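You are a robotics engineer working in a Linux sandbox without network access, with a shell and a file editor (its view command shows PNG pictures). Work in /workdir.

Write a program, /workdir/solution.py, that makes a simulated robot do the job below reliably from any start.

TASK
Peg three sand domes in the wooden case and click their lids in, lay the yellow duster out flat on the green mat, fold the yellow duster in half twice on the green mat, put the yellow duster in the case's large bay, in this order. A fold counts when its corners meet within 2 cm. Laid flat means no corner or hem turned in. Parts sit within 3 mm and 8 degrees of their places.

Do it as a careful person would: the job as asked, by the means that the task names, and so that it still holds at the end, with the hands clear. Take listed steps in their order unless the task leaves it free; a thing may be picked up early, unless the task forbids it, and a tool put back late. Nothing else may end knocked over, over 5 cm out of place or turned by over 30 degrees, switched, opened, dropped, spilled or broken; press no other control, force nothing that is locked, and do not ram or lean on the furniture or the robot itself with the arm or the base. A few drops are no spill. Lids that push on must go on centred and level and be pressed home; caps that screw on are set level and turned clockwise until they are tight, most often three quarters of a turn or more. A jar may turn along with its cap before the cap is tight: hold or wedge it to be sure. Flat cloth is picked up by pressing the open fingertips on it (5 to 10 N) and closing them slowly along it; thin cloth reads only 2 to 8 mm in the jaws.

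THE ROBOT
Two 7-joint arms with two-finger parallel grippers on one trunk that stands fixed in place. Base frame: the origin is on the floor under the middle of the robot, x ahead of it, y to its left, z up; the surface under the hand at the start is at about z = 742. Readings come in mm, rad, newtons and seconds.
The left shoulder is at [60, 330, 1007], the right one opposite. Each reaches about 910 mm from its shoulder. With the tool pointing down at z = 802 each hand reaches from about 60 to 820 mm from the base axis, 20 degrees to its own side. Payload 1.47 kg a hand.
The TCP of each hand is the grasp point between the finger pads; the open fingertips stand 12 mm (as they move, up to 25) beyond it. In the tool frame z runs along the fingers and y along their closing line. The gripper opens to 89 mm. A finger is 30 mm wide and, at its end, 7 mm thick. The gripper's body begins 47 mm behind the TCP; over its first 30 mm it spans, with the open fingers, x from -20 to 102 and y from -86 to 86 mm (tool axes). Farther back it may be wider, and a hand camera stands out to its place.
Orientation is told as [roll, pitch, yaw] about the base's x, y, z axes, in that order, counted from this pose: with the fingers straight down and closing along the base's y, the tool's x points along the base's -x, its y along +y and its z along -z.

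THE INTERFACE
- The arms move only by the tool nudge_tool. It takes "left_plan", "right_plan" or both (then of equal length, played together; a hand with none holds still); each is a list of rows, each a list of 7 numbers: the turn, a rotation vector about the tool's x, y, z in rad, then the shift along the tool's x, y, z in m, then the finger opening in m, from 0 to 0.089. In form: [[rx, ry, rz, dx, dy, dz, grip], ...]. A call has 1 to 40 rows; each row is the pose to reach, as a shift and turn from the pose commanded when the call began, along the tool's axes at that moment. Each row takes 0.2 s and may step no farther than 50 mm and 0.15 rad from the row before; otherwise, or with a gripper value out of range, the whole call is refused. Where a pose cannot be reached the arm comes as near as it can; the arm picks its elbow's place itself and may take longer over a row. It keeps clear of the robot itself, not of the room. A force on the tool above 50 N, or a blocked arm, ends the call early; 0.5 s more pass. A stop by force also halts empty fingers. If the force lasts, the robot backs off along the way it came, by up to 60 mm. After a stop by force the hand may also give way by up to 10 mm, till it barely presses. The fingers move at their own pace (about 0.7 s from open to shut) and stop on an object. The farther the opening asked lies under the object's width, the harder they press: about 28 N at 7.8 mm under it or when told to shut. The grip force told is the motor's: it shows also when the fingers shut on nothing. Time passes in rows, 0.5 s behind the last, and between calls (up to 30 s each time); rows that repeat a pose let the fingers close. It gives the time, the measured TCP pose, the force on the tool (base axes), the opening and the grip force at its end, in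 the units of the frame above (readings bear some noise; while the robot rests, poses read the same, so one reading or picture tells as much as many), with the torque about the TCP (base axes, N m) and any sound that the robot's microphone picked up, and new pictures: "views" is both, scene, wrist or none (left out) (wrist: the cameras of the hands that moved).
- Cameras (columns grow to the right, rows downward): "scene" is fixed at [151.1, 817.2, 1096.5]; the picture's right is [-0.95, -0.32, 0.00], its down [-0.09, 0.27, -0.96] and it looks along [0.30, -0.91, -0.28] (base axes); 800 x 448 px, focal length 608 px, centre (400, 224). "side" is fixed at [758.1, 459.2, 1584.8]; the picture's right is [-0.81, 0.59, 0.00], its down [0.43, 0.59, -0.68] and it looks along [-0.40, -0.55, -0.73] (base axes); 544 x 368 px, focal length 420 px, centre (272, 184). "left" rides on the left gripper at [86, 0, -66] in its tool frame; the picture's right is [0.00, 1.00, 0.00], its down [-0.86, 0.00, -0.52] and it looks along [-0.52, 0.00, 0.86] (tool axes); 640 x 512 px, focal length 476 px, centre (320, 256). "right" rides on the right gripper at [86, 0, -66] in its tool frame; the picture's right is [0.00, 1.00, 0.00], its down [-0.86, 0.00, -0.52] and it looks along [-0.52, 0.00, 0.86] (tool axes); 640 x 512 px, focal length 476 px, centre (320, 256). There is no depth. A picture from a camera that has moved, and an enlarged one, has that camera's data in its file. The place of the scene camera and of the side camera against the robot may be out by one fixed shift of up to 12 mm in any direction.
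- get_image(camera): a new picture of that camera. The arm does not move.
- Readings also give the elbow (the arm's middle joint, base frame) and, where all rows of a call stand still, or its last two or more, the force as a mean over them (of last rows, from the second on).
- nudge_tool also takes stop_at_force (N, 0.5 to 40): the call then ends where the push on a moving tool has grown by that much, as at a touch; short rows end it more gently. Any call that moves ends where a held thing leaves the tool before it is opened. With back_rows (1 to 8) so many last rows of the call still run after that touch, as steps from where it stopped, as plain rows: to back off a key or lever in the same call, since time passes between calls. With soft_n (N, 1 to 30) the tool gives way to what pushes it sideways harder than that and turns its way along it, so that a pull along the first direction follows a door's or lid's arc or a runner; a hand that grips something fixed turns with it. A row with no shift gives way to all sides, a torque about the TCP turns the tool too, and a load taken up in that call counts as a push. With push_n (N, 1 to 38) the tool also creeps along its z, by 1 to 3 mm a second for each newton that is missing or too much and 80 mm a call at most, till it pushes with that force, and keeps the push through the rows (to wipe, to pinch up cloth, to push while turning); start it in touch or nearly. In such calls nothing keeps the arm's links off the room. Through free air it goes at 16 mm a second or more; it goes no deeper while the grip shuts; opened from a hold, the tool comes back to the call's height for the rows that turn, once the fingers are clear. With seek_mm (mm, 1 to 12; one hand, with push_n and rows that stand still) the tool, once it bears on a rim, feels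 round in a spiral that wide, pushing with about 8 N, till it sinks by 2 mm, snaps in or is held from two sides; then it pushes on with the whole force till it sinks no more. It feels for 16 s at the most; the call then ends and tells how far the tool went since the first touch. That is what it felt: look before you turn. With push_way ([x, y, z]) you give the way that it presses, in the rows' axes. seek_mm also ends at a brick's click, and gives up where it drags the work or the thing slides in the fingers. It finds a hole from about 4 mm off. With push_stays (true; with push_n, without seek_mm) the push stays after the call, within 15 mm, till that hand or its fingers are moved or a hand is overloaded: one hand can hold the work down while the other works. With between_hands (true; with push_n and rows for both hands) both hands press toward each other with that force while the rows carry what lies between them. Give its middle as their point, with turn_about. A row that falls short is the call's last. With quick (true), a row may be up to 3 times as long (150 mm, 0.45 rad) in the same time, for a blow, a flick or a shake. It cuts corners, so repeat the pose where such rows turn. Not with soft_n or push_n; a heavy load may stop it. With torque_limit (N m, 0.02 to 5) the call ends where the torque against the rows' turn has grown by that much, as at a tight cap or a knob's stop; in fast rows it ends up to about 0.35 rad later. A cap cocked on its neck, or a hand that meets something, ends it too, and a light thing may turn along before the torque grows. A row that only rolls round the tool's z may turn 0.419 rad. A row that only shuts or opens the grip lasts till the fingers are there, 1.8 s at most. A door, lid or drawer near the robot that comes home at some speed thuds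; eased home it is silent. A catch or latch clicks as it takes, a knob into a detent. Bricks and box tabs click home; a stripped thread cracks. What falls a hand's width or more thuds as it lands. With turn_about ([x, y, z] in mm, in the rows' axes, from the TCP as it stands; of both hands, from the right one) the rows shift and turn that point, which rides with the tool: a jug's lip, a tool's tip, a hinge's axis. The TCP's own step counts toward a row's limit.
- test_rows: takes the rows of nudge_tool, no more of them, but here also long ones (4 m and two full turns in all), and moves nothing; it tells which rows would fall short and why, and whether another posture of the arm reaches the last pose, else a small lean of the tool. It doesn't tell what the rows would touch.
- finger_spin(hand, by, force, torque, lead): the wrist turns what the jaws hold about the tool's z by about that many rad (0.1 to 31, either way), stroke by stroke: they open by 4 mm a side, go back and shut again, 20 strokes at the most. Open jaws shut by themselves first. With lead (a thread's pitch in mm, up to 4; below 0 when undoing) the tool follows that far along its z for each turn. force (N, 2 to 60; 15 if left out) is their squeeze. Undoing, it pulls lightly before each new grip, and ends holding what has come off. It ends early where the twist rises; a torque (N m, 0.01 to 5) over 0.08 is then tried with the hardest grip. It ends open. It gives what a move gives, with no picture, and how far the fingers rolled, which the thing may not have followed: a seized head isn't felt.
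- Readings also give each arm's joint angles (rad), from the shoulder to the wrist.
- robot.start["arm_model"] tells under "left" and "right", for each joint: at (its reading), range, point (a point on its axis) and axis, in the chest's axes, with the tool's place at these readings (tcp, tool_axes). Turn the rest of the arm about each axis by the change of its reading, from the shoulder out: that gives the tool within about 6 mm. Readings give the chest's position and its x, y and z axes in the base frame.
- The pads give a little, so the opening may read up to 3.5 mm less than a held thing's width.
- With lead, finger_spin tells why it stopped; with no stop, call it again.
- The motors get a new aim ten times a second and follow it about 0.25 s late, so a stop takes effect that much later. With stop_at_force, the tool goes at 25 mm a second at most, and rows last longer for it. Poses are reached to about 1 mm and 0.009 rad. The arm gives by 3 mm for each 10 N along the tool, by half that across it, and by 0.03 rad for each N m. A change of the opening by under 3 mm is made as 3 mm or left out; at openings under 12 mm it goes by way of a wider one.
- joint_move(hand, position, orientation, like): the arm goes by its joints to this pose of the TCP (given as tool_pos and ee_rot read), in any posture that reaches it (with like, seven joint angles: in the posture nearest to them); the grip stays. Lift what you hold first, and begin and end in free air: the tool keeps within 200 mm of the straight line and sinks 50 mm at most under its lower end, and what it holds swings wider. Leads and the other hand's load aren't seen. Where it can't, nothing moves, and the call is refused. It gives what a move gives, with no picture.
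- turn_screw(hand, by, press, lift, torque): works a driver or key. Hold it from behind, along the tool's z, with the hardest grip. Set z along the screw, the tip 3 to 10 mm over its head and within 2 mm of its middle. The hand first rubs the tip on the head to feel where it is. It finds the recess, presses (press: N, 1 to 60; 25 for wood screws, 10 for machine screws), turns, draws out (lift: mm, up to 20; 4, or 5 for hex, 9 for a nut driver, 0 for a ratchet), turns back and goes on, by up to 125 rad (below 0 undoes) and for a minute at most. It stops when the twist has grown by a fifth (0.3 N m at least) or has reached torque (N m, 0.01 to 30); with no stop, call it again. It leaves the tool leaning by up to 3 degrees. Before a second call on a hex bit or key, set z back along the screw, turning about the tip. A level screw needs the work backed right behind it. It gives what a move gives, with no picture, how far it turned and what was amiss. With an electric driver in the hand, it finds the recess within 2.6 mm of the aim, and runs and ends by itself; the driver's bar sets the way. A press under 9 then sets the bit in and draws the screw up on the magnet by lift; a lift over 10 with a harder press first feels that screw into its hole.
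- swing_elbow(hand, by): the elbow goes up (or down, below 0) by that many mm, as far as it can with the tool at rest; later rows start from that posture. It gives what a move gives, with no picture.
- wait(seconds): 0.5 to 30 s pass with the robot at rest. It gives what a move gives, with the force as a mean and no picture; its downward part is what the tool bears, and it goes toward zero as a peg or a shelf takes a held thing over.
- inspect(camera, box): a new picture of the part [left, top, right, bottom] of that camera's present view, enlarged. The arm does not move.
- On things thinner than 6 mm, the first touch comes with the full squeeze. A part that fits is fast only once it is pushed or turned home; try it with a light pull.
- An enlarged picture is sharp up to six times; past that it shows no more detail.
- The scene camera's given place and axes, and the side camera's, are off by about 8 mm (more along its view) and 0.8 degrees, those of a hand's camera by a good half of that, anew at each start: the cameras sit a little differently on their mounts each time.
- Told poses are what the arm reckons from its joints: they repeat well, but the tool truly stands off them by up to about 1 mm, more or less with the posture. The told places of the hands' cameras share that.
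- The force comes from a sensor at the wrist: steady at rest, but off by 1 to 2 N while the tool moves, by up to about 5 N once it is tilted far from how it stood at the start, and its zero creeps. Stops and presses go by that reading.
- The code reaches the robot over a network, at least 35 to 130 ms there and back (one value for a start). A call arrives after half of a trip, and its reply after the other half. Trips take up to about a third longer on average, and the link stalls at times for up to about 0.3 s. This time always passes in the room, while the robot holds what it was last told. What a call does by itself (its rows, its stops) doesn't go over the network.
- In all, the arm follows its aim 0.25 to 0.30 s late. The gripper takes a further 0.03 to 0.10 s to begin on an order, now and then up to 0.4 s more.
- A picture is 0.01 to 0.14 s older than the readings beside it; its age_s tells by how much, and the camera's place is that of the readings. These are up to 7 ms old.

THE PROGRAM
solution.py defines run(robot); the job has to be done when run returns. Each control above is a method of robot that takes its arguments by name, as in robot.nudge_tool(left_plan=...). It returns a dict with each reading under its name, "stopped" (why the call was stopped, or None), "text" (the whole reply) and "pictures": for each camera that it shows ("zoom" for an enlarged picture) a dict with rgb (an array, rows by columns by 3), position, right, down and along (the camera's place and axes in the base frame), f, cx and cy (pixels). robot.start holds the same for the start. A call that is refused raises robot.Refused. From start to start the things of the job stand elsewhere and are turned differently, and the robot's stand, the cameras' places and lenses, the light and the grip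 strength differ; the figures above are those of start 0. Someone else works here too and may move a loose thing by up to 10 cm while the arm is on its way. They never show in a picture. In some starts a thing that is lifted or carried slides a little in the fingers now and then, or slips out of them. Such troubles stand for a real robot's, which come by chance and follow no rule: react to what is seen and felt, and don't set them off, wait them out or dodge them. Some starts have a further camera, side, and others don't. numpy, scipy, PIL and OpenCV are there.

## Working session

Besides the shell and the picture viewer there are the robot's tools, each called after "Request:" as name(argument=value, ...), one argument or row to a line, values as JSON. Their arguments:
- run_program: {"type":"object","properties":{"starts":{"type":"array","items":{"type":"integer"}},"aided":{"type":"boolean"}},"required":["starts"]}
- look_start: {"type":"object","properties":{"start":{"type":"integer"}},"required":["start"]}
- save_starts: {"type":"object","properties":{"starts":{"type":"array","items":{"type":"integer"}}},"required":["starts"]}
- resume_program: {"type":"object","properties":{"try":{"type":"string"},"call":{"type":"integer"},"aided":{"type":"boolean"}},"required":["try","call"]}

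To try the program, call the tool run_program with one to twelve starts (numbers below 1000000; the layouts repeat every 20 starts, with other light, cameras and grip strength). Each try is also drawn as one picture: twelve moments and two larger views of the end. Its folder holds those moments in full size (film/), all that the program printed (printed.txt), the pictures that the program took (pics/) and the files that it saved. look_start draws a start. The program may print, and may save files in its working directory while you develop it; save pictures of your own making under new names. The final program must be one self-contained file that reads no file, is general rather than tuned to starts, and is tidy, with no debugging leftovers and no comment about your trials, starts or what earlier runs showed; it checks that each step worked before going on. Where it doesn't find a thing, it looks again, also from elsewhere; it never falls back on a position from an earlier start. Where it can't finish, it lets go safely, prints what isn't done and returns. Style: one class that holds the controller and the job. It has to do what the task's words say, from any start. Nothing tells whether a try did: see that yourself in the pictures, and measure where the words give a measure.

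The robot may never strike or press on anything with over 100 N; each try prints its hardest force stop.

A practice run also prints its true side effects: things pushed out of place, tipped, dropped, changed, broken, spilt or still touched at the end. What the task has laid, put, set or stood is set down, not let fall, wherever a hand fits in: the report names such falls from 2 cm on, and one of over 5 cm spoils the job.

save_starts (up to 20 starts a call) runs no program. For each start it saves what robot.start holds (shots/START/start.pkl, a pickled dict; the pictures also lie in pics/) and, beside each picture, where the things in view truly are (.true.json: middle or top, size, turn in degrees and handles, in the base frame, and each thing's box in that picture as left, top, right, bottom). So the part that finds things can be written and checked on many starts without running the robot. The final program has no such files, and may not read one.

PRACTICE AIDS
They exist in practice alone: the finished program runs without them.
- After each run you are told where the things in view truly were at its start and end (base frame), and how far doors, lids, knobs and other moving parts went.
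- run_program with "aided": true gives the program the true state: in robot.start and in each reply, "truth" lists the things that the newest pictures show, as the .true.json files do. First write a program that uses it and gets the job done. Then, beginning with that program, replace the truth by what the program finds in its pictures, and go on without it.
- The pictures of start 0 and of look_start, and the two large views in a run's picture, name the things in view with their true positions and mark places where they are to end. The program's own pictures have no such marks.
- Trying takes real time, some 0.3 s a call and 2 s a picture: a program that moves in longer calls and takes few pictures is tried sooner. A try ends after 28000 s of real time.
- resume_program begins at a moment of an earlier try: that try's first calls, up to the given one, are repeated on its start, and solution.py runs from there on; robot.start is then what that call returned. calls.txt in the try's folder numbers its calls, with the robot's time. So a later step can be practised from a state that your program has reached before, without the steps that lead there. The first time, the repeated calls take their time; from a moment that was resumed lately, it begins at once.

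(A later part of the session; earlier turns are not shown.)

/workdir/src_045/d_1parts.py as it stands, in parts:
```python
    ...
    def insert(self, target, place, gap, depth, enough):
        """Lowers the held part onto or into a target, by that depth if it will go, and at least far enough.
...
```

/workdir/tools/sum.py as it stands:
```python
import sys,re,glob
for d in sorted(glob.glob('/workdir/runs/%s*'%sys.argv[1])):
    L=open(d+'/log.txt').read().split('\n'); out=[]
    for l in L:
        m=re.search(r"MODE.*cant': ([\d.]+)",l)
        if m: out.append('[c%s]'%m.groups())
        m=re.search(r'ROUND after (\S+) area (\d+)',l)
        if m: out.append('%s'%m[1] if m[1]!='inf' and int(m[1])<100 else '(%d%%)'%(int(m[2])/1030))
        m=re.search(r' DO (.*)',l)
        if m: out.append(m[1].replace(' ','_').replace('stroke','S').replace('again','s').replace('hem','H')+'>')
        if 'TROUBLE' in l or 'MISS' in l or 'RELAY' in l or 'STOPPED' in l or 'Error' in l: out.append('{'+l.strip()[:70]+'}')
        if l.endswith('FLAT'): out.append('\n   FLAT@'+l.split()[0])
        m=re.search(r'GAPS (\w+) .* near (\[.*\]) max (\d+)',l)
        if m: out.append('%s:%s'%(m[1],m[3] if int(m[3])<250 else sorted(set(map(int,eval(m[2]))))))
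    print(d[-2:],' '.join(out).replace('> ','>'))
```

Request:
run_program(
  starts=[100,101,104,106,107,108,110,111,112,115,116,119],
  aided=true,
)

```text
start 100: the program ran to its end; ended at 761 s after 413 calls; force stops 0; side effects: duster is still touched; picture: runs/046_start100/film.png
truly, at the start (base frame, mm): collared sand dome middle [306.0, 269.0, 768.0], turned -93.0 degrees; collared sand dome middle [374.0, 266.0, 768.0], turned -93.0 degrees; collared sand dome middle [450.0, 255.0, 768.0], turned -39.0 degrees; cast lid middle [303.0, 211.0, 756.0], turned -93.0 degrees; cast lid middle [246.0, 292.0, 748.0], turned -35.0 degrees; cast lid middle [448.0, 198.0, 756.0], turned -23.0 degrees; yellow duster middle [467.0, -279.0, 761.0], its own corners [[425.0, -302.0, 743.0], [341.0, -322.0, 744.0], [506.0, -220.0, 775.0], [587.0, -269.0, 743.0]], 21% lying open; green mat top [591.0, 10.0, 742.0], turned -90.0 degrees; case's large bay top [427.0, 50.0, 748.0], turned -90.0 degrees; wooden case middle [390.0, 50.0, 754.0], turned -90.0 degrees; dome board middle [372.0, 242.0, 746.0], turned -93.0 degrees
truly, at the end (base frame, mm): collared sand dome middle [306.0, 269.0, 768.0], turned -93.0 degrees; collared sand dome middle [374.0, 266.0, 768.0], turned -93.0 degrees; collared sand dome middle [450.0, 255.0, 768.0], turned -39.0 degrees; cast lid middle [303.0, 211.0, 756.0], turned -93.0 degrees; cast lid middle [246.0, 292.0, 748.0], turned -35.0 degrees; cast lid middle [448.0, 198.0, 756.0], turned -23.0 degrees; yellow duster middle [566.0, -260.0, 782.0], its own corners [[543.0, -227.0, 885.0], [672.0, -189.0, 743.0], [672.0, -190.0, 754.0], [544.0, -208.0, 886.0]], 27% lying open; green mat top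 [591.0, 10.0, 742.0], turned -90.0 degrees; case's large bay top [427.0, 50.0, 748.0], turned -90.0 degrees; wooden case middle [390.0, 50.0, 754.0], turned -90.0 degrees
real 2609

start 101: the program ran to its end; ended at 763 s after 410 calls; force stops 0; side effects: duster is still touched; picture: runs/046_start101/film.png
truly, at the start (base frame, mm): collared sand dome middle [277.0, 323.0, 765.0], turned 115.0 degrees; collared sand dome middle [351.0, 274.0, 768.0], turned -93.0 degrees; collared sand dome middle [413.0, 213.0, 768.0], turned 176.0 degrees; cast lid middle [313.0, 218.0, 756.0], turned 22.0 degrees; cast lid middle [354.0, 230.0, 756.0], turned -62.0 degrees; cast lid middle [468.0, 299.0, 748.0], turned 117.0 degrees; yellow duster middle [547.0, -329.0, 764.0], its own corners [[528.0, -359.0, 743.0], [423.0, -359.0, 753.0], [534.0, -307.0, 789.0], [677.0, -332.0, 743.0]], 23% lying open; green mat top [591.0, 10.0, 742.0], turned -90.0 degrees; case's large bay top [427.0, 50.0, 748.0], turned -90.0 degrees; wooden case middle [390.0, 50.0, 754.0], turned -90.0 degrees; dome board middle [350.0, 250.0, 746.0], turned -93.0 degrees
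truly, at the end (base frame, mm): collared sand dome middle [277.0, 323.0, 765.0], turned 115.0 degrees; collared sand dome middle [351.0, 274.0, 768.0], turned -93.0 degrees; collared sand dome middle [413.0, 213.0, 768.0], turned 176.0 degrees; cast lid middle [313.0, 218.0, 756.0], turned 22.0 degrees; cast lid middle [354.0, 230.0, 756.0], turned -62.0 degrees; cast lid middle [468.0, 299.0, 748.0], turned 117.0 degrees; yellow duster middle [701.0, -311.0, 966.0], its own corners [[742.0, -462.0, 806.0], [704.0, -165.0, 828.0], [669.0, -189.0, 1067.0], [674.0, -415.0, 1074.0]], 16% lying open; green mat top [591.0, 10.0, 742.0], turned -90.0 degrees; case's large bay top [427.0, 50.0, 748.0], turned -90.0 degrees
real 2553

start 104: the program ran to its end; ended at 681 s after 410 calls; force stops 0; side effects: none; picture: runs/046_start104/film.png
truly, at the start (base frame, mm): collared sand dome middle [256.0, 309.0, 765.0], turned -124.0 degrees; collared sand dome middle [355.0, 274.0, 768.0], turned -90.0 degrees; collared sand dome middle [469.0, 269.0, 765.0], turned -32.0 degrees; cast lid middle [312.0, 216.0, 756.0], turned -46.0 degrees; cast lid middle [251.0, 188.0, 748.0], turned 120.0 degrees; cast lid middle [352.0, 224.0, 756.0], turned 47.0 degrees; yellow duster middle [535.0, -333.0, 761.0], its own corners [[525.0, -357.0, 743.0], [410.0, -370.0, 752.0], [497.0, -377.0, 743.0], [664.0, -325.0, 743.0]], 30% lying open; green mat top [591.0, 10.0, 742.0], turned -90.0 degrees; case's large bay top [427.0, 50.0, 748.0], turned -90.0 degrees; wooden case middle [390.0, 50.0, 754.0], turned -90.0 degrees; dome board middle [355.0, 250.0, 746.0], turned -90.0 degrees
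truly, at the end (base frame, mm): collared sand dome middle [256.0, 309.0, 765.0], turned -124.0 degrees; collared sand dome middle [355.0, 274.0, 768.0], turned -90.0 degrees; collared sand dome middle [469.0, 269.0, 765.0], turned -32.0 degrees; cast lid middle [312.0, 216.0, 756.0], turned -46.0 degrees; cast lid middle [251.0, 188.0, 748.0], turned 120.0 degrees; cast lid middle [352.0, 224.0, 756.0], turned 47.0 degrees; yellow duster middle [527.0, -337.0, 744.0], its own corners [[689.0, -500.0, 747.0], [695.0, -190.0, 743.0], [372.0, -182.0, 747.0], [359.0, -471.0, 758.0]], 97% lying open; green mat top [591.0, 10.0, 742.0], turned -90.0 degrees; case's large bay top [431.0, 47.0, 748.0], turned -91.0 degrees; dome board middle [355.0, 250.0, 746.0], turned -90.0 degrees; wooden case middle [394.0, 47.0, 754.0], turned -91.0 degrees
real 2034

start 106: the program ran to its end; ended at 760 s after 456 calls; force stops 0; side effects: duster is still touched; picture: runs/046_start106/film.png
truly, at the start (base frame, mm): collared sand dome middle [291.0, 217.0, 765.0], turned -77.0 degrees; collared sand dome middle [404.0, 271.0, 765.0], turned -145.0 degrees; collared sand dome middle [472.0, 227.0, 768.0], turned -88.0 degrees; cast lid middle [310.0, 173.0, 756.0], turned 99.0 degrees; cast lid middle [364.0, 158.0, 756.0], turned 11.0 degrees; cast lid middle [473.0, 169.0, 756.0], turned -38.0 degrees; yellow duster middle [587.0, -358.0, 763.0], its own corners [[587.0, -390.0, 743.0], [489.0, -436.0, 747.0], [576.0, -362.0, 795.0], [721.0, -345.0, 743.0]], 26% lying open; green mat top [642.0, -40.0, 742.0], turned -90.0 degrees; case's large bay top [477.0, 0.0, 748.0], turned -90.0 degrees; wooden case middle [440.0, 0.0, 754.0], turned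 -90.0 degrees; dome board middle [404.0, 201.0, 746.0], turned -88.0 degrees
truly, at the end (base frame, mm): collared sand dome middle [291.0, 217.0, 765.0], turned -77.0 degrees; collared sand dome middle [404.0, 271.0, 765.0], turned -145.0 degrees; collared sand dome middle [472.0, 227.0, 768.0], turned -88.0 degrees; cast lid middle [310.0, 173.0, 756.0], turned 99.0 degrees; cast lid middle [364.0, 158.0, 756.0], turned 11.0 degrees; cast lid middle [473.0, 169.0, 756.0], turned -38.0 degrees; yellow duster middle [504.0, -304.0, 744.0], its own corners [[370.0, -133.0, 749.0], [678.0, -156.0, 744.0], [643.0, -480.0, 747.0], [332.0, -456.0, 747.0]], 96% lying open; green mat top [642.0, -40.0, 742.0], turned -90.0 degrees; case's large bay top [477.0, 0.0, 748.0], turned -90.0 degrees; wooden case middle [440.0, 0.0, 754.0], turned -90.0 degrees; dome board middle [404.0, 201.0, 746.0], turned -88.0 degrees
real 2219

start 107: the program ran to its end; ended at 761 s after 430 calls; force stops 1, the hardest at 50 N; side effects: none; picture: runs/046_start107/film.png
truly, at the start (base frame, mm): collared sand dome middle [330.0, 351.0, 766.0], turned 127.0 degrees; collared sand dome middle [435.0, 337.0, 768.0], turned -83.0 degrees; collared sand dome middle [502.0, 345.0, 768.0], turned -83.0 degrees; cast lid middle [443.0, 287.0, 756.0], turned -38.0 degrees; cast lid middle [385.0, 239.0, 748.0], turned 68.0 degrees; cast lid middle [488.0, 271.0, 756.0], turned 146.0 degrees; yellow duster middle [572.0, -232.0, 767.0], its own corners [[560.0, -264.0, 743.0], [462.0, -276.0, 752.0], [550.0, -240.0, 800.0], [705.0, -206.0, 743.0]], 23% lying open; green mat top [641.0, 60.0, 742.0], turned -90.0 degrees; case's large bay top [477.0, 100.0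, 748.0], turned -90.0 degrees; wooden case middle [440.0, 100.0, 754.0], turned -90.0 degrees; dome board middle [437.0, 313.0, 746.0], turned -83.0 degrees
truly, at the end (base frame, mm): collared sand dome middle [330.0, 351.0, 766.0], turned 127.0 degrees; collared sand dome middle [435.0, 337.0, 768.0], turned -83.0 degrees; collared sand dome middle [502.0, 345.0, 768.0], turned -83.0 degrees; cast lid middle [443.0, 287.0, 756.0], turned -38.0 degrees; cast lid middle [385.0, 239.0, 748.0], turned 68.0 degrees; cast lid middle [488.0, 271.0, 756.0], turned 146.0 degrees; yellow duster middle [547.0, -223.0, 745.0], its own corners [[711.0, -149.0, 745.0], [711.0, -149.0, 743.0], [377.0, -153.0, 743.0], [379.0, -152.0, 747.0]], 50% lying open; green mat top [641.0, 60.0, 742.0], turned -90.0 degrees; case's large bay top [477.0, 100.0, 748.0], turned -90.0 degrees; wooden case middle [440.0, 100.0, 754.0], turned -90.0 degrees
real 2562

start 108: the program ran to its end; ended at 763 s after 441 calls; force stops 0; side effects: duster is still touched; picture: runs/046_start108/film.png
truly, at the start (base frame, mm): collared sand dome middle [346.0, 409.0, 765.0], turned 88.0 degrees; collared sand dome middle [567.0, 324.0, 765.0], turned 72.0 degrees; collared sand dome middle [571.0, 417.0, 765.0], turned -78.0 degrees; cast lid middle [408.0, 417.0, 756.0], turned -79.0 degrees; cast lid middle [447.0, 359.0, 756.0], turned 50.0 degrees; cast lid middle [375.0, 369.0, 756.0], turned -39.0 degrees; yellow duster middle [593.0, -212.0, 764.0], its own corners [[590.0, -225.0, 743.0], [477.0, -233.0, 745.0], [559.0, -245.0, 794.0], [713.0, -229.0, 743.0]], 27% lying open; green mat top [691.0, 110.0, 742.0], turned -90.0 degrees; case's large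 bay top [527.0, 150.0, 748.0], turned -90.0 degrees; wooden case middle [490.0, 150.0, 754.0], turned -90.0 degrees; dome board middle [459.0, 377.0, 746.0], turned -96.0 degrees
truly, at the end (base frame, mm): collared sand dome middle [346.0, 409.0, 765.0], turned 88.0 degrees; collared sand dome middle [567.0, 324.0, 765.0], turned 72.0 degrees; collared sand dome middle [571.0, 417.0, 765.0], turned -78.0 degrees; cast lid middle [408.0, 417.0, 756.0], turned -79.0 degrees; cast lid middle [447.0, 359.0, 756.0], turned 50.0 degrees; cast lid middle [375.0, 369.0, 756.0], turned -39.0 degrees; yellow duster middle [613.0, -187.0, 752.0], its own corners [[518.0, -284.0, 752.0], [687.0, -373.0, 743.0], [715.0, -47.0, 743.0], [651.0, -24.0, 743.0]], 50% lying open; green mat top [691.0, 110.0, 742.0], turned -90.0 degrees; case's large bay top [527.0, 150.0, 748.0], turned -90.0 degrees; wooden case middle [490.0, 150.0, 754.0], turned -90.0 degrees
real 2558

start 110: the program ran to its end; ended at 762 s after 458 calls; force stops 0; side effects: duster is still touched; picture: runs/046_start110/film.png
truly, at the start (base frame, mm): collared sand dome middle [356.0, 420.0, 765.0], turned -86.0 degrees; collared sand dome middle [419.0, 390.0, 768.0], turned -152.0 degrees; collared sand dome middle [495.0, 363.0, 768.0], turned -95.0 degrees; cast lid middle [519.0, 317.0, 756.0], turned 47.0 degrees; cast lid middle [393.0, 318.0, 756.0], turned 170.0 degrees; cast lid middle [458.0, 290.0, 756.0], turned 87.0 degrees; yellow duster middle [649.0, -226.0, 763.0], its own corners [[624.0, -245.0, 743.0], [529.0, -251.0, 743.0], [751.0, -256.0, 787.0], [768.0, -246.0, 743.0]], 26% lying open; green mat top [691.0, 110.0, 742.0], turned -90.0 degrees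; case's large bay top [527.0, 150.0, 748.0], turned -90.0 degrees; wooden case middle [490.0, 150.0, 754.0], turned -90.0 degrees; dome board middle [425.0, 344.0, 746.0], turned -95.0 degrees
truly, at the end (base frame, mm): collared sand dome middle [356.0, 420.0, 765.0], turned -86.0 degrees; collared sand dome middle [419.0, 390.0, 768.0], turned -152.0 degrees; collared sand dome middle [495.0, 363.0, 768.0], turned -95.0 degrees; cast lid middle [519.0, 317.0, 756.0], turned 47.0 degrees; cast lid middle [393.0, 318.0, 756.0], turned 170.0 degrees; cast lid middle [458.0, 290.0, 756.0], turned 87.0 degrees; yellow duster middle [548.0, -160.0, 751.0], its own corners [[692.0, -65.0, 743.0], [403.0, -117.0, 764.0], [403.0, -116.0, 767.0], [693.0, -74.0, 746.0]], 46% lying open; green mat top [691.0, 110.0, 742.0], turned -90.0 degrees; case's large bay top [527.0, 150.0, 748.0], turned -90.0 degrees; wooden case middle [490.0, 150.0, 754.0], turned -90.0 degrees
real 2468

start 111: the program ran to its end; ended at 760 s after 427 calls; force stops 0; side effects: duster is still touched; picture: runs/046_start111/film.png
truly, at the start (base frame, mm): collared sand dome middle [433.0, 450.0, 765.0], turned 34.0 degrees; collared sand dome middle [548.0, 441.0, 768.0], turned -93.0 degrees; collared sand dome middle [615.0, 465.0, 768.0], turned 93.0 degrees; cast lid middle [524.0, 385.0, 756.0], turned 25.0 degrees; cast lid middle [542.0, 339.0, 748.0], turned -48.0 degrees; cast lid middle [438.0, 399.0, 749.0], turned 108.0 degrees; yellow duster middle [601.0, -155.0, 763.0], its own corners [[566.0, -184.0, 743.0], [510.0, -121.0, 755.0], [673.0, -129.0, 764.0], [690.0, -229.0, 743.0]], 21% lying open; green mat top [741.0, 160.0, 742.0],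 turned -90.0 degrees; case's large bay top [577.0, 200.0, 748.0], turned -90.0 degrees; wooden case middle [540.0, 200.0, 754.0], turned -90.0 degrees; dome board middle [546.0, 417.0, 746.0], turned -93.0 degrees
truly, at the end (base frame, mm): collared sand dome middle [433.0, 450.0, 765.0], turned 34.0 degrees; collared sand dome middle [548.0, 441.0, 768.0], turned -93.0 degrees; collared sand dome middle [615.0, 465.0, 768.0], turned 93.0 degrees; cast lid middle [524.0, 385.0, 756.0], turned 25.0 degrees; cast lid middle [542.0, 339.0, 748.0], turned -48.0 degrees; cast lid middle [438.0, 399.0, 749.0], turned 108.0 degrees; yellow duster middle [581.0, -158.0, 745.0], its own corners [[737.0, -2.0, 751.0], [730.0, -293.0, 754.0], [418.0, -282.0, 743.0], [416.0, -45.0, 750.0]], 90% lying open; green mat top [741.0, 160.0, 742.0], turned -90.0 degrees; case's large bay top [577.0, 200.0, 748.0], turned -90.0 degrees; wooden case middle [540.0, 200.0, 754.0], turned -90.0 degrees
real 2263

start 112: the program ran to its end; ended at 762 s after 395 calls; force stops 0; side effects: none; picture: runs/046_start112/film.png
truly, at the start (base frame, mm): collared sand dome middle [248.0, 396.0, 768.0], turned 69.0 degrees; collared sand dome middle [337.0, 373.0, 768.0], turned -97.0 degrees; collared sand dome middle [453.0, 380.0, 765.0], turned -165.0 degrees; cast lid middle [243.0, 313.0, 756.0], turned 6.0 degrees; cast lid middle [285.0, 344.0, 756.0], turned 179.0 degrees; cast lid middle [420.0, 288.0, 756.0], turned 125.0 degrees; yellow duster middle [449.0, -225.0, 766.0], its own corners [[424.0, -237.0, 743.0], [345.0, -265.0, 766.0], [508.0, -204.0, 778.0], [586.0, -217.0, 743.0]], 25% lying open; green mat top [591.0, 110.0, 742.0],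 turned -90.0 degrees; case's large bay top [427.0, 150.0, 748.0], turned -90.0 degrees; dome board middle [334.0, 349.0, 746.0], turned -97.0 degrees; wooden case middle [390.0, 150.0, 754.0], turned -90.0 degrees
truly, at the end (base frame, mm): collared sand dome middle [248.0, 396.0, 768.0], turned 69.0 degrees; collared sand dome middle [337.0, 373.0, 768.0], turned -97.0 degrees; collared sand dome middle [453.0, 380.0, 765.0], turned -165.0 degrees; cast lid middle [243.0, 313.0, 756.0], turned 6.0 degrees; cast lid middle [285.0, 344.0, 756.0], turned 179.0 degrees; cast lid middle [420.0, 288.0, 756.0], turned 125.0 degrees; yellow duster middle [551.0, -197.0, 746.0], its own corners [[705.0, -368.0, 743.0], [415.0, -337.0, 745.0], [419.0, -46.0, 746.0], [702.0, -35.0, 749.0]], 90% lying open; green mat top [591.0, 110.0, 742.0], turned -90.0 degrees; case's large bay top [427.0, 150.0, 748.0], turned -90.0 degrees; wooden case middle [390.0, 150.0, 754.0], turned -90.0 degrees; dome board middle [334.0, 349.0, 746.0], turned -97.0 degrees
real 2593

start 115: the program ran to its end; ended at 706 s after 383 calls; force stops 0; side effects: none; picture: runs/046_start115/film.png
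truly, at the start (base frame, mm): collared sand dome middle [395.0, 416.0, 766.0], turned 166.0 degrees; collared sand dome middle [481.0, 464.0, 766.0], turned 143.0 degrees; collared sand dome middle [575.0, 468.0, 765.0], turned -86.0 degrees; cast lid middle [458.0, 404.0, 756.0], turned 141.0 degrees; cast lid middle [447.0, 355.0, 756.0], turned 84.0 degrees; cast lid middle [511.0, 337.0, 748.0], turned -168.0 degrees; yellow duster middle [564.0, -160.0, 766.0], its own corners [[537.0, -170.0, 743.0], [448.0, -146.0, 765.0], [583.0, -103.0, 779.0], [711.0, -194.0, 743.0]], 23% lying open; green mat top [741.0, 160.0, 742.0], turned -90.0 degrees; case's large bay top [577.0, 200.0, 748.0], turned -90.0 degrees; wooden case middle [540.0, 200.0, 754.0], turned -90.0 degrees; dome board middle [505.0, 400.0, 746.0], turned -90.0 degrees
truly, at the end (base frame, mm): collared sand dome middle [395.0, 416.0, 766.0], turned 166.0 degrees; collared sand dome middle [481.0, 464.0, 766.0], turned 143.0 degrees; collared sand dome middle [575.0, 468.0, 765.0], turned -86.0 degrees; cast lid middle [458.0, 404.0, 756.0], turned 141.0 degrees; cast lid middle [447.0, 355.0, 756.0], turned 84.0 degrees; cast lid middle [511.0, 337.0, 748.0], turned -168.0 degrees; yellow duster middle [566.0, -145.0, 744.0], its own corners [[382.0, -11.0, 746.0], [416.0, -314.0, 743.0], [750.0, -281.0, 746.0], [714.0, 20.0, 743.0]], 98% lying open; green mat top [741.0, 160.0, 742.0], turned -90.0 degrees; case's large bay top [577.0, 200.0, 748.0], turned -90.0 degrees; dome board middle [505.0, 400.0, 746.0], turned -90.0 degrees; wooden case middle [540.0, 200.0, 754.0], turned -90.0 degrees
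real 2031

start 116: the program ran to its end; ended at 760 s after 461 calls; force stops 0; side effects: duster is still touched; picture: runs/046_start116/film.png
truly, at the start (base frame, mm): collared sand dome middle [354.0, 412.0, 765.0], turned -12.0 degrees; collared sand dome middle [494.0, 421.0, 765.0], turned 83.0 degrees; collared sand dome middle [574.0, 385.0, 765.0], turned 27.0 degrees; cast lid middle [347.0, 313.0, 748.0], turned -37.0 degrees; cast lid middle [462.0, 277.0, 748.0], turned -108.0 degrees; cast lid middle [554.0, 304.0, 756.0], turned 1.0 degrees; yellow duster middle [577.0, -243.0, 763.0], its own corners [[565.0, -259.0, 743.0], [457.0, -271.0, 753.0], [519.0, -286.0, 777.0], [701.0, -266.0, 744.0]], 30% lying open; green mat top [691.0, 110.0, 742.0], turned -90.0 degrees; case's large bay top [527.0, 150.0, 748.0], turned -90.0 degrees; dome board middle [459.0, 356.0, 746.0], turned -94.0 degrees; wooden case middle [490.0, 150.0, 754.0], turned -90.0 degrees
truly, at the end (base frame, mm): collared sand dome middle [354.0, 412.0, 765.0], turned -12.0 degrees; collared sand dome middle [494.0, 421.0, 765.0], turned 83.0 degrees; collared sand dome middle [574.0, 385.0, 765.0], turned 27.0 degrees; cast lid middle [347.0, 313.0, 748.0], turned -37.0 degrees; cast lid middle [462.0, 277.0, 748.0], turned -108.0 degrees; cast lid middle [554.0, 304.0, 756.0], turned 1.0 degrees; yellow duster middle [645.0, -131.0, 750.0], its own corners [[706.0, -108.0, 751.0], [724.0, -79.0, 770.0], [722.0, -69.0, 746.0], [737.0, -66.0, 744.0]], 25% lying open; green mat top [691.0, 110.0, 742.0], turned -90.0 degrees; case's large bay top [527.0, 150.0, 748.0], turned -90.0 degrees; wooden case middle [490.0, 150.0, 754.0], turned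 -90.0 degrees
real 2357

start 119: the program ran to its end; ended at 692 s after 415 calls; force stops 0; side effects: none; picture: runs/046_start119/film.png
truly, at the start (base frame, mm): collared sand dome middle [252.0, 276.0, 768.0], turned -88.0 degrees; collared sand dome middle [320.0, 278.0, 768.0], turned -88.0 degrees; collared sand dome middle [402.0, 323.0, 766.0], turned 36.0 degrees; cast lid middle [375.0, 251.0, 756.0], turned -58.0 degrees; cast lid middle [341.0, 236.0, 756.0], turned -151.0 degrees; cast lid middle [433.0, 176.0, 749.0], turned 117.0 degrees; yellow duster middle [475.0, -291.0, 766.0], its own corners [[445.0, -295.0, 743.0], [360.0, -302.0, 761.0], [527.0, -279.0, 771.0], [586.0, -325.0, 743.0]], 19% lying open; green mat top [591.0, 10.0, 742.0], turned -90.0 degrees; case's large bay top [427.0, 50.0, 748.0], turned -90.0 degrees; wooden case middle [390.0, 50.0, 754.0], turned -90.0 degrees; dome board middle [321.0, 254.0, 746.0], turned -88.0 degrees
truly, at the end (base frame, mm): collared sand dome middle [252.0, 276.0, 768.0], turned -88.0 degrees; collared sand dome middle [320.0, 278.0, 768.0], turned -88.0 degrees; collared sand dome middle [402.0, 323.0, 766.0], turned 36.0 degrees; cast lid middle [375.0, 251.0, 756.0], turned -58.0 degrees; cast lid middle [341.0, 236.0, 756.0], turned -151.0 degrees; cast lid middle [433.0, 176.0, 749.0], turned 117.0 degrees; yellow duster middle [448.0, 85.0, 755.0], its own corners [[526.0, 142.0, 749.0], [451.0, 64.0, 749.0], [535.0, 147.0, 780.0], [535.0, 158.0, 756.0]], 27% lying open; green mat top [591.0, 10.0, 742.0], turned -90.0 degrees; case's large bay top [427.0, 50.0, 748.0], turned -90.0 degrees; dome board middle [321.0, 254.0, 746.0], turned -88.0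 degrees; wooden case middle [390.0, 50.0, 754.0], turned -90.0 degrees
real 2061
```

```bash
cd /workdir; cp -r src src_046; python3 tools/sum.py 046 | sed "s/{if r\['t'\].*//; s/array(\([0-9.]*\))/\1/g; s/'left'/l/g; s/'right'/r/g"
```

```text
00 [c0.0] (21%) one>{56.2 MISS [r] {r: 1.6}} (37%) ends>(43%) H+1>{129.7 MISS [l] {l: 1.6, r: 2.3}} 80 H-1>12 1>12 S>3 nearer>3 
   FLAT@242.6 released:[12, 13] ironed:[10] ironed:[11, 12] fold1:[11, 12] {356.5 TROUBLE! the duster is out of reach} [c0.025] (25%) one>(33%) ends>(38%) H+1>(48%) one>(39%) ends>{515.2 MISS [r] {l: 4., r: 1.3}} {528.3 MISS [r] {r: 0.}} (50%) H+1>16 H-1>{608.6 MISS [r] {l: 2.9, r: 0.}} 10 1>8 
   FLAT@650.6 released:[9, 13] ironed:[10, 13] ironed:[8, 10] fold1:[8, 10] 
01 [c0.025] (23%) one>(45%) ends>(51%) H+1>58 H-1>22 1>19 S>13 s>3 nearer>3 
   FLAT@248.9 {270.8 RELAY} {282.4 RELAY} {282.4 TROUBLE! the lower corners do not lie out} [c0.0] (50%) H+1>{306.4 MISS [r] {l: 2.8, r: 0.}} {313.4 MISS [r] {r: 1.5}} (48%) H-1>{360.1 MISS [r] {l: 2., r: 3.5}} {371.5 MISS [r] {r: 3.5}} (58%) one>(30%) ends>67 H+1>39 H-1>{511.7 MISS [r] {l: 2., r: 0.}} 64 1>48 S>(57%) one>(29%) ends>(50%) one>(32%) ends>(48%) H+1>13 H-1>
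04 [c0.0] (30%) one>(42%) ends>(53%) H+1>10 H-1>11 1>5 nearer>4 
   FLAT@178.3 released:[2, 6] ironed:[2, 8] ironed:[2, 7] fold1:[2, 7] freed:50 raw:50 slid:47 ironed:34 ironed:34 fold2:34 leg:31 leg:32 leg:31 leg:32 freed:31 bay0:31 ironed:25 bay:25 [c0.025] (29%) one>{412.3 MISS [r] {r: 0.}} {420.6 MISS [r] {r: 0.}} {429.2 MISS [r] {r: 0.}} {438.3 MISS [r] {r: 0.}} {439.5 TROUBLE a pinch missed} (29%) one>(32%) ends>{490.6 MISS [r] {l: 2.6, r: 0.}} (45%) H+1>{542.2 MISS [r] {l: 2.9, r: 1.3}} 23 H-1>11 1>9 S>5 
   FLAT@649.7 {665.5 MISS [l] {l: 0., r: 2.6}} {672.4 TROUBLE! a pinch missed}
06 [c0.025] (26%) one>{57.3 MISS [r] {r: 1.6}} {69.9 MISS [r] {r: 0.}} (39%) ends>(46%) H+1>{139.7 MISS [r] {l: 3.7, r: 1.2}} 43 H-1>18 1>7 
   FLAT@223.1 released:[7, 16] ironed:[4, 16] ironed:[7, 18] fold1:[7, 18] fold1:[7, 13] freed:38 raw:38 slid:32 ironed:23 ironed:21 fold2:21 leg:30 leg:30 leg:30 leg:30 freed:23 bay0:23 ironed:17 bay:17 [c0.0] (26%) one>(20%) one>(34%) ends>(49%) H+1>76 H-1>62 1>62 S>19 s>12 s>10 
07 [c0.025] (22%) one>(25%) ends>{92.3 MISS [l] {l: 0., r: 6.}} (46%) H+1>12 H-1>25 1>4 nearer>4 
   FLAT@218.2 released:[9, 10] ironed:[7, 9] ironed:[7, 8] fold1:[7, 8] fold1:[12] fold1:[13, 15] freed:32 raw:32 slid:29 ironed:64 ironed:26 fold2:26 leg:64 leg:89 leg:119 leg:123 freed:130 bay0:130 ironed:149 bay:149 {511.5 TROUBLE! the duster's corners do not meet} [c0.0] (29%) one>{530.1 STOPPED stopped in row 4 (right hand): the force on the tool pas} {530.1 TROUBLE stopped in row 4 (right hand): the force on the tool pas} (29%) one>(37%) ends>(49%) H+1>{623.0 MISS [r] {l: 3.6, r: 0.}} 94 H-1>91 H+1>4 
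   FLAT@723.9 
08 [c0.025] (26%) one>(41%) ends>(51%) H+1>15 H-1>{155.6 MISS [l] {l: 1.7, r: 2.5}} 53 1>38 S>36 H-1_over>92 H+1>11 H-1>12 1>6 nearer>2 
   FLAT@366.9 released:[2, 6] ironed:[3, 6] ironed:[2, 5] fold1:[2, 5] fold1:[8, 12] freed:45 raw:45 slid:44 ironed:35 ironed:37 fold2:37 leg:84 leg:98 leg:108 leg:119 freed:127 bay0:127 {593.7 TROUBLE! the duster's corners do not meet} [c0.0] (26%) one>(25%) ends>(31%) H+1>(53%) H-1>{730.7 MISS [l] {l: 1.7, r: 4.5}} {748.1 MISS [l] {l: 4.5}} 
10 [c0.025] (24%) one>(41%) ends>{87.4 MISS [l] {l: 1.2, r: 3.5}} (59%) H+1>15 H-1>10 1>3 nearer>2 
   FLAT@214.3 {226.7 MISS [l] {l: 0., r: 2.3}} {232.7 TROUBLE! a pinch missed} [c0.0] 11 H+1>5 
   FLAT@272.1 released:[7, 8] ironed:[5, 8] ironed:[6, 8] fold1:[6, 8] freed:33 raw:33 slid:33 ironed:18 ironed:16 fold2:16 leg:45 leg:48 leg:49 leg:49 freed:25 bay0:25 ironed:19 bay:19 {493.5 TROUBLE! the duster hangs over the rim of the bay} [c0.025] (27%) one>(36%) ends>(58%) H+1>16 H-1>{631.3 MISS [l] {l: 0., r: 2.3}} 12 1>6 
   FLAT@678.0 released:[17, 29] ironed:[14, 28] ironed:[11, 13] fold1:[11, 13] 
11 [c0.025] (20%) one>(34%) ends>(48%) H+1>{132.0 MISS [l] {l: 0., r: 2.4}} 74 H+1>46 H-1>22 1>5 
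   FLAT@248.3 released:[7] ironed:[7, 9] ironed:[5, 9] fold1:[5, 9] freed:56 raw:56 slid:46 ironed:38 ironed:36 fold2:36 leg:61 leg:86 leg:126 leg:135 freed:141 bay0:141 {463.9 TROUBLE! the duster's corners do not meet} [c0.0] (27%) one>(35%) ends>71 H+1>31 H-1>21 1>20 S>23 -1>20 H-1_over>73 H+1>{716.7 MISS [l] {l: 0., r: 2.}} 11 H-1>
12 [c0.0] (25%) one>{48.5 MISS [r] {r: 0.8}} (41%) ends>(48%) H+1>(50%) H-1>(65%) one>(27%) ends>(34%) H-1>(34%) one>(34%) ends>(49%) H+1>40 H-1>48 1>26 S>35 H-1_over>73 H+1>24 H+1>23 H-1_over>79 H+1>27 H-1>32 1>27 S>35 H-1_over>74 H+1>25 H-1>
15 [c0.025] (22%) one>(34%) ends>(49%) H+1>(52%) one>(32%) ends>(30%) H-1>(31%) H+1>(29%) one>(35%) ends>(48%) H+1>{361.6 MISS [l] {l: 0., r: 2.3}} 41 H-1>15 1>15 S>11 s>18 -1>13 H-1_over>51 S>57 1>47 H+1>11 H-1>30 1>7 nearer>5 
   FLAT@679.6 {692.2 MISS [r] {l: 2.3, r: 1.6}} {698.2 TROUBLE! a pinch missed}
16 [c0.025] (29%) one>(45%) ends>(51%) H+1>9 H-1>8 
   FLAT@170.7 released:[11, 15] ironed:[9, 14] ironed:[4, 8] fold1:[4, 8] freed:35 raw:35 slid:34 ironed:24 ironed:21 fold2:21 leg:28 leg:28 leg:28 leg:28 freed:18 bay0:18 ironed:19 bay:19 [c0.0] (26%) one>(37%) ends>(57%) H+1>45 H-1>35 1>28 S>8 s>6 nearer>3 
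   FLAT@650.8 released:[15, 25] ironed:[15, 25] ironed:[16, 25] fold1:[16, 25] 
19 [c0.0] (19%) one>(42%) ends>(43%) H+1>64 H-1>16 1>14 S>26 H+1>13 H+1_over>51 S>43 {336.3 TROUBLE a hand fell short of its aim} 40 {369.0 STOPPED stopped in row 14 (left hand): the arm was blocked; the } {369.0 TROUBLE stopped in row 14 (left hand): the arm was blocked; the } 43 1>36 H-1>21 1>8 nearer>4 
   FLAT@449.6 released:[9, 14] ironed:[10, 23] ironed:[10, 29] fold1:[10, 29] freed:48 raw:48 slid:48 ironed:46 ironed:42 fold2:42 {622.8 MISS astride left 1.6} leg:65 leg:88 leg:126 leg:125 freed:131 bay0:131 ironed:126 bay:126 {687.0 TROUBLE! the duster hangs over the rim of the bay}
```

```bash
cd /workdir; for s in 104 106 107 108 110 111 116 119; do echo == $s; grep -h "GAPS \(fold1\|freed\|slid\|ironed\|fold2\|bay\)\|TRUE pinched\|pull \|lifted\|FOLDED fold2\|FOLDED bay " runs/046_start$s/log.txt | awk '/GAPS fold1/{n++; if(!f)buf=""} /TRUE pinched/{f=1} /GAPS fold1/{buf=$0} f{if(buf!=""){print buf; buf=""} print} /GAPS bay /{exit}' | grep -v "lifted l.*|" | sed 's/ near.*max/ max/; s/o\[.*F\[.*\] w/w/; s/, /,/g' | awk '/pull/{printf "%s ",$3; next} {print}' | head -19 | cut -c1-150; done
```

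```text
== 104
 238.4 GAPS fold1 [[168,-3,1],[168,-2,3],[-170,-1,3],[-167,5,1]] max 338
 257.6   TRUE pinched [[679,-177,1],[677,-175,3],[370,-197,55],[360,-190,26]]
 270.8 lifted r [357.9,-305.6,793.0] w3.2 ff25.7
 270.8   TRUE pinched [[664,-173,1],[658,-170,3],[357,-201,54],[361,-201,22]]
0.5 6.7 5.4 5.6 6.0 3.9  288.0 GAPS freed [[2,12,1],[-4,14,4],[9,-6,1],[-7,-20,39]] max 50
 313.4 GAPS slid [[1,11,1],[-5,15,4],[10,-7,1],[-6,-18,37]] max 47
 323.3 GAPS ironed [[-5,6,1],[-11,11,4],[13,-13,1],[2,-3,17]] max 34
 334.2 GAPS ironed [[-6,6,1],[-12,10,4],[13,-13,1],[5,-4,16]] max 34
 337.2 FOLDED fold2 [165. 156.] over [[7.0,15.0],[6.0,2.0]] wavy 10 blunt [3.0,4.0,15.0,2.0] skew 4 rucks 0
 337.2 GAPS fold2 [[-6,6,1],[-12,10,4],[13,-13,1],[5,-4,16]] max 34
 351.6 lifted l [526.7,-154.5,790.7] w2.6 ff23.1
 351.6   TRUE pinched [[517,-163,23],[512,-161,27],[516,-165,24],[521,-161,54]]
 365.8 lifted r [395.9,-151.2,793.4] w3.5 ff26.3
 365.8   TRUE pinched [[508,-163,26],[503,-155,33],[508,-164,27],[522,-154,52]]
 378.2 GAPS freed [[-1,5,7],[-6,7,8],[8,-17,7],[-2,5,26]] max 31
 381.8 GAPS bay0 [[-1,5,7],[-6,7,8],[8,-17,7],[-2,5,26]] max 31
 392.3 GAPS ironed [[-4,-1,7],[-9,1,9],[12,-8,7],[0,9,21]] max 25
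 394.5 FOLDED bay [165. 156.] over [[8.0,12.0],[15.0,5.0]] wavy 12 blunt [2.0,13.0,10.0,1.0] skew 6 rucks 0
 394.5 GAPS bay [[-4,-1,7],[-9,1,9],[12,-8,7],[0,9,21]] max 25
== 106
 315.1 GAPS fold1 [[166,14,1],[160,16,4],[-164,-9,1],[-161,-22,1]] max 331
 332.5   TRUE pinched [[632,-218,1],[626,-216,4],[321,-255,43],[318,-253,28]]
 347.1 lifted r [328.7,-370.7,793.6] w2.5 ff28.3
 347.1   TRUE pinched [[627,-217,1],[621,-215,4],[317,-260,37],[319,-263,22]]
0.6 2.4 2.0 1.0 1.1 1.3  365.1 GAPS freed [[5,9,1],[0,11,5],[-2,-6,32],[-3,-13,31]] max 38
 391.9 GAPS slid [[5,5,1],[0,9,5],[-1,-5,28],[-4,-10,28]] max 32
 403.5 GAPS ironed [[6,-3,1],[2,2,5],[-8,6,17],[2,-6,10]] max 23
 416.0 GAPS ironed [[5,-4,1],[1,2,5],[-7,6,15],[1,-4,12]] max 21
 419.2 FOLDED fold2 [165. 156.] over [[1.0,-2.0],[12.0,5.0]] wavy 9 blunt [7.0,6.0,11.0,6.0] skew 10 rucks 0
 419.2 GAPS fold2 [[5,-4,1],[1,2,5],[-7,6,15],[1,-4,12]] max 21
 439.6 lifted l [505.3,-184.9,789.9] w4.3 ff6.7
 439.6   TRUE pinched [[508,-184,31],[506,-183,22],[508,-184,44],[502,-189,50]]
 454.8 lifted r [385.7,-189.8,792.8] w4.0 ff26.4
 454.8   TRUE pinched [[499,-182,27],[495,-183,18],[504,-178,38],[500,-180,47]]
 468.4 GAPS freed [[1,-1,10],[0,5,8],[0,3,13],[-2,-6,28]] max 23
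 472.2 GAPS bay0 [[1,-1,10],[0,5,8],[0,3,13],[-2,-6,28]] max 23
 482.7 GAPS ironed [[-2,-9,8],[-4,0,7],[6,5,8],[0,5,18]] max 17
 485.0 FOLDED bay [165. 156.] over [[4.0,-1.0],[1.0,10.0]] wavy 4 blunt [2.0,4.0,4.0,3.0] skew 9 rucks 0
 485.0 GAPS bay [[-2,-9,8],[-4,0,7],[6,5,8],[0,5,18]] max 17
== 107
 338.7 GAPS fold1 [[-167,-16,5],[-164,-4,1],[170,4,1],[161,16,1]] max 338
 356.1   TRUE pinched [[417,-181,40],[410,-175,33],[731,-152,1],[722,-141,1]]
 369.9 lifted r [429.6,-293.2,793.6] w12.0 ff21.0
 369.9   TRUE pinched [[413,-188,33],[409,-184,23],[726,-152,1],[717,-140,1]]
0.2 0.2 0.7 6.7 11.5 10.8  388.6 GAPS freed [[6,1,5],[9,-4,22],[-2,-5,1],[-12,7,1]] max 32
 413.2 GAPS slid [[6,1,5],[8,-3,22],[-2,-5,1],[-10,7,2]] max 29
 423.5 GAPS ironed [[7,2,1],[8,4,62],[-3,-9,1],[-11,3,1]] max 64
 435.0 GAPS ironed [[9,1,1],[2,12,8],[-2,-13,1],[-10,0,1]] max 26
 438.2 FOLDED fold2 [165. 156.] over [[4.0,3.0],[5.0,19.0]] wavy 13 blunt [3.0,3.0,14.0,5.0] skew 0 rucks 57
 438.2 GAPS fold2 [[9,1,1],[2,12,8],[-2,-13,1],[-10,0,1]] max 26
 458.3 lifted l [555.1,-70.6,791.9] w4.3 ff4.8
 458.3   TRUE pinched [[561,-66,24],[559,-66,40],[556,-71,1],[555,-65,1]]
 480.2 lifted r [435.7,-86.9,798.4] w5.2 ff5.5
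 480.2   TRUE pinched [[549,-66,18],[554,-64,33],[542,-65,1],[537,-59,1]]
 494.1 GAPS freed [[35,46,7],[32,54,11],[-23,-64,7],[-45,-34,7]] max 130
 496.9 GAPS bay0 [[35,46,7],[32,54,11],[-23,-64,7],[-45,-34,7]] max 130
 509.0 GAPS ironed [[38,52,7],[31,65,16],[-24,-73,7],[-46,-43,7]] max 149
 511.5 FOLDED bay [165. 156.] over [[29.0,-19.0],[58.0,4.0]] wavy 33 blunt [1.0,44.0,1.0,1.0] skew 20 rucks 866
 511.5 GAPS bay [[38,52,7],[31,65,17],[-24,-73,7],[-46,-43,7]] max 149
== 108
 453.1 GAPS fold1 [[-165,-10,3],[-163,-2,1],[164,0,1],[163,12,1]] max 329
 470.1   TRUE pinched [[421,-122,24],[416,-118,25],[732,-102,1],[731,-91,1]]
 483.3 lifted r [434.4,-226.9,793.6] w12.3 ff21.7
 483.3   TRUE pinched [[423,-133,19],[418,-130,18],[725,-100,1],[725,-89,2]]
0.3 4.3 7.6 13.8 14.1 7.8  500.9 GAPS freed [[24,4,9],[0,-25,16],[-12,4,1],[-12,16,1]] max 45
 524.4 GAPS slid [[25,7,15],[-5,-24,9],[-10,3,1],[-9,15,1]] max 44
 534.5 GAPS ironed [[5,7,1],[4,-20,11],[-6,1,1],[-4,13,1]] max 35
 545.5 GAPS ironed [[24,2,3],[-11,-10,9],[-7,-1,1],[-6,10,1]] max 37
 548.6 FOLDED fold2 [165. 156.] over [[10.0,11.0],[2.0,-0.0]] wavy 19 blunt [5.0,2.0,25.0,2.0] skew 10 rucks 109
 548.6 GAPS fold2 [[24,2,3],[-11,-10,9],[-7,-1,1],[-6,10,1]] max 37
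 564.1 lifted l [596.6,-50.4,791.0] w10.1 ff22.8
 564.1   TRUE pinched [[607,-45,24],[578,-60,42],[592,-49,5],[589,-60,22]]
 577.9 lifted r [464.2,-55.6,792.5] w4.5 ff27.2
 577.9   TRUE pinched [[595,-45,17],[575,-56,48],[591,-44,1],[580,-55,22]]
 590.8 GAPS freed [[51,45,7],[13,46,25],[-12,-65,7],[-52,-26,7]] max 127
 593.7 GAPS bay0 [[51,45,7],[13,46,25],[-12,-65,7],[-52,-26,7]] max 127
 622.0 lifted r [441.1,121.4,806.9] w3.6 ff26.8
 748.1 lifted l [600.8,-85.7,794.8] w4.5 ff26.9
== 110
 333.1 GAPS fold1 [[170,-10,1],[166,-7,4],[-170,5,4],[-165,11,4]] max 340
 350.4   TRUE pinched [[746,-107,1],[742,-104,4],[421,-108,29],[425,-111,26]]
 363.6 lifted r [412.9,-217.7,794.1] w2.9 ff27.0
 363.6   TRUE pinched [[743,-110,1],[738,-106,4],[420,-118,24],[424,-121,22]]
-0.3 5.6 11.7 16.2 16.4 8.7  382.1 GAPS freed [[3,5,1],[-1,10,4],[3,0,18],[-4,-16,24]] max 33
 406.9 GAPS slid [[2,6,1],[-3,10,4],[2,2,17],[-2,-16,24]] max 33
 417.7 GAPS ironed [[2,-4,1],[-3,0,4],[4,0,7],[-2,4,17]] max 18
 428.6 GAPS ironed [[1,-2,1],[-4,1,4],[3,0,8],[0,0,17]] max 16
 432.5 FOLDED fold2 [165. 156.] over [[6.0,-4.0],[7.0,2.0]] wavy 5 blunt [2.0,3.0,7.0,1.0] skew 0 rucks 0
 432.5 GAPS fold2 [[1,-2,1],[-4,1,4],[3,0,8],[0,0,17]] max 16
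 452.4 lifted l [607.4,-26.2,790.5] w4.9 ff6.9
 452.4   TRUE pinched [[615,-20,22],[613,-21,34],[614,-17,35],[606,-29,61]]
 465.6 lifted r [488.2,-35.8,792.8] w3.2 ff26.8
 465.6   TRUE pinched [[602,-22,16],[605,-19,28],[606,-15,27],[609,-18,60]]
 478.3 GAPS freed [[1,-6,7],[-1,-2,13],[5,3,21],[-5,4,29]] max 25
 481.2 GAPS bay0 [[1,-6,7],[-1,-2,13],[5,3,21],[-5,4,29]] max 25
 491.4 GAPS ironed [[-2,-2,7],[-1,0,8],[5,5,12],[-2,-4,26]] max 19
 493.5 FOLDED bay [165. 156.] over [[11.0,-13.0],[8.0,-4.0]] wavy 11 blunt [4.0,12.0,1.0,3.0] skew 10 rucks 142
 493.5 GAPS bay [[-2,-2,7],[-1,0,8],[5,5,12],[-2,-4,26]] max 19
== 111
 309.3 GAPS fold1 [[171,0,4],[164,4,1],[-170,-3,1],[-165,-2,3]] max 341
 326.7   TRUE pinched [[761,-47,4],[754,-43,1],[431,-66,27],[437,-69,33]]
 340.5 lifted r [435.5,-167.9,793.1] w2.0 ff25.2
 340.5   TRUE pinched [[754,-44,4],[747,-40,1],[431,-76,20],[435,-77,28]]
1.5 7.2 11.9 16.6 13.6 5.4  358.4 GAPS freed [[0,12,3],[-7,18,1],[9,-16,43],[-3,-14,30]] max 56
 382.9 GAPS slid [[-4,9,3],[-11,14,1],[5,-5,37],[9,-17,28]] max 46
 394.3 GAPS ironed [[-8,5,3],[-16,9,1],[10,-3,7],[15,-12,4]] max 38
 405.4 GAPS ironed [[-8,5,3],[-15,10,1],[10,-4,6],[14,-12,3]] max 36
 408.7 FOLDED fold2 [165. 156.] over [[8.0,13.0],[-2.0,6.0]] wavy 6 blunt [3.0,3.0,9.0,2.0] skew 2 rucks 0
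 408.7 GAPS fold2 [[-8,5,3],[-15,10,1],[10,-4,6],[14,-12,3]] max 36
 425.1 lifted l [669.3,-9.0,789.5] w2.0 ff21.6
 425.1   TRUE pinched [[656,-15,24],[659,5,6],[671,-7,35],[662,-14,22]]
 446.2 lifted r [531.3,-1.3,797.4] w7.7 ff3.0
 446.2   TRUE pinched [[647,-7,35],[650,12,1],[664,0,32],[652,-13,28]]
 461.1 GAPS freed [[31,2,9],[-66,-73,7],[15,42,7],[19,28,7]] max 141
 463.9 GAPS bay0 [[31,2,9],[-66,-73,7],[15,42,7],[19,28,7]] max 141
 489.1 lifted r [619.2,262.3,799.6] w2.4 ff25.4
 723.8 lifted l [595.0,-16.2,790.7] w2.4 ff25.7
== 116
 236.0 GAPS fold1 [[169,-4,1],[161,-4,3],[-164,6,3],[-167,3,2]] max 336
 259.4   TRUE pinched [[747,-108,1],[738,-108,3],[422,-116,38],[422,-117,31]]
 275.5 lifted r [415.9,-220.3,794.2] w2.8 ff27.5
 275.5   TRUE pinched [[734,-108,1],[725,-108,3],[419,-125,32],[422,-127,25]]
7.3 12.7 7.6 2.7 0.1 0.1  293.8 GAPS freed [[3,12,1],[-5,12,3],[3,-7,19],[0,-16,22]] max 35
 320.2 GAPS slid [[2,11,1],[-6,11,3],[3,-7,19],[1,-16,22]] max 34
 330.3 GAPS ironed [[1,7,1],[-7,7,3],[3,-2,11],[2,-13,13]] max 24
 341.4 GAPS ironed [[0,6,1],[-8,6,3],[4,-4,9],[3,-9,12]] max 21
 344.7 FOLDED fold2 [165. 156.] over [[5.0,-0.0],[7.0,1.0]] wavy 5 blunt [2.0,3.0,5.0,3.0] skew 7 rucks 0
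 344.7 GAPS fold2 [[0,6,1],[-8,6,3],[4,-4,9],[3,-9,12]] max 21
 367.1 lifted l [602.4,-50.7,796.5] w6.7 ff6.5
 367.1   TRUE pinched [[603,-51,29],[601,-51,36],[607,-48,53],[606,-51,56]]
 381.0 lifted r [489.3,-44.3,792.4] w3.6 ff27.8
 381.0   TRUE pinched [[592,-51,28],[593,-48,34],[603,-41,46],[604,-42,51]]
 395.2 GAPS freed [[-2,5,7],[-7,3,9],[2,-3,18],[7,-6,15]] max 18
 398.7 GAPS bay0 [[-2,5,7],[-7,3,9],[2,-3,18],[7,-6,15]] max 18
 409.3 GAPS ironed [[-1,3,7],[-7,4,8],[0,-3,13],[9,-5,14]] max 19
 412.4 FOLDED bay [165. 156.] over [[5.0,-3.0],[2.0,2.0]] wavy 5 blunt [3.0,3.0,5.0,2.0] skew 11 rucks 0
 412.4 GAPS bay [[-1,3,7],[-7,4,8],[0,-3,13],[9,-5,14]] max 19
== 119
 511.1 GAPS fold1 [[172,6,4],[164,0,1],[-174,-15,1],[-162,10,9]] max 347
 528.3   TRUE pinched [[678,-181,1],[676,-192,1],[363,-206,25],[357,-200,28]]
 540.9 lifted r [361.9,-324.6,792.8] w2.7 ff27.5
 540.9   TRUE pinched [[670,-183,1],[669,-195,1],[363,-216,22],[356,-210,22]]
-0.7 0.2 -0.5 1.4 2.7 4.3  558.3 GAPS freed [[-11,19,2],[-12,7,1],[7,-25,11],[15,-2,16]] max 48
 583.0 GAPS slid [[-10,20,2],[-12,8,1],[6,-25,10],[15,-2,15]] max 48
 593.3 GAPS ironed [[-12,19,3],[-14,6,1],[10,-22,7],[16,-2,6]] max 46
 604.3 GAPS ironed [[-14,15,2],[-14,3,1],[11,-18,5],[16,-1,5]] max 42
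 607.4 FOLDED fold2 [165. 156.] over [[3.0,17.0],[1.0,20.0]] wavy 18 blunt [4.0,2.0,6.0,21.0] skew 2 rucks 19
 607.4 GAPS fold2 [[-14,15,2],[-14,3,1],[11,-18,5],[16,-1,5]] max 42
 622.8 lifted l [531.0,-154.3,790.7] w1.6 ff28.0
 622.8   TRUE pinched [[518,-163,25],[521,-153,1],[541,-180,43],[530,-156,31]]
 635.6 lifted l [522.4,-160.1,791.5] w4.1 ff27.7
 635.6   TRUE pinched [[524,-156,28],[526,-157,2],[525,-158,42],[532,-147,43]]
 653.2 lifted r [391.8,-172.3,793.6] w3.2 ff28.3
 653.2   TRUE pinched [[514,-156,22],[514,-148,2],[520,-156,35],[526,-145,32]]
 667.6 GAPS freed [[14,6,7],[-51,-72,7],[21,28,19],[17,40,18]] max 131
 673.6 GAPS bay0 [[14,6,7],[-51,-72,7],[21,28,19],[17,40,18]] max 131
 684.7 GAPS ironed [[14,14,7],[-61,-64,7],[23,19,38],[23,30,14]] max 126
```

```bash
cd /workdir; python3 - <<'E'
import glob,cv2,numpy as np,sys
sys.path.insert(0,'tools')
rows=[]
for s in (104,106,107,108,110,111,116,119):
    d='runs/046_start%d/'%s; r=[]
    for pat,crop in (('*_raw_right',1),('*_fold2_right',1),('*_zfold2_right',0),('*_bay0_left',2),('*_zbay0_left',0),('*_bay_left',2)):
        f=sorted(glob.glob(d+pat+'.png'))
        im=cv2.imread(f[0]) if f else np.zeros((100,100,3),np.uint8)
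        if crop and f:
            m=(im[...,2].astype(int)-im[...,0]>90)&(im[...,1]>110)&(im[...,0]<70)
            ys,xs=np.nonzero(m); cy,cx=int(np.median(ys)),int(np.median(xs)); h=100 if crop==1 else 140
            im=cv2.getRectSubPix(im,(int(2.5*h),2*h),(cx,cy))
        im=cv2.resize(im,(300,240),interpolation=cv2.INTER_CUBIC); cv2.putText(im,'%d %s'%(s,pat[2:8]),(2,12),0,0.45,(255,0,255)); r.append(im)
    rows.append(np.hstack(r))
cv2.imwrite('tmp/a.png',np.vstack(rows))
E
```

```text
(no output)
```

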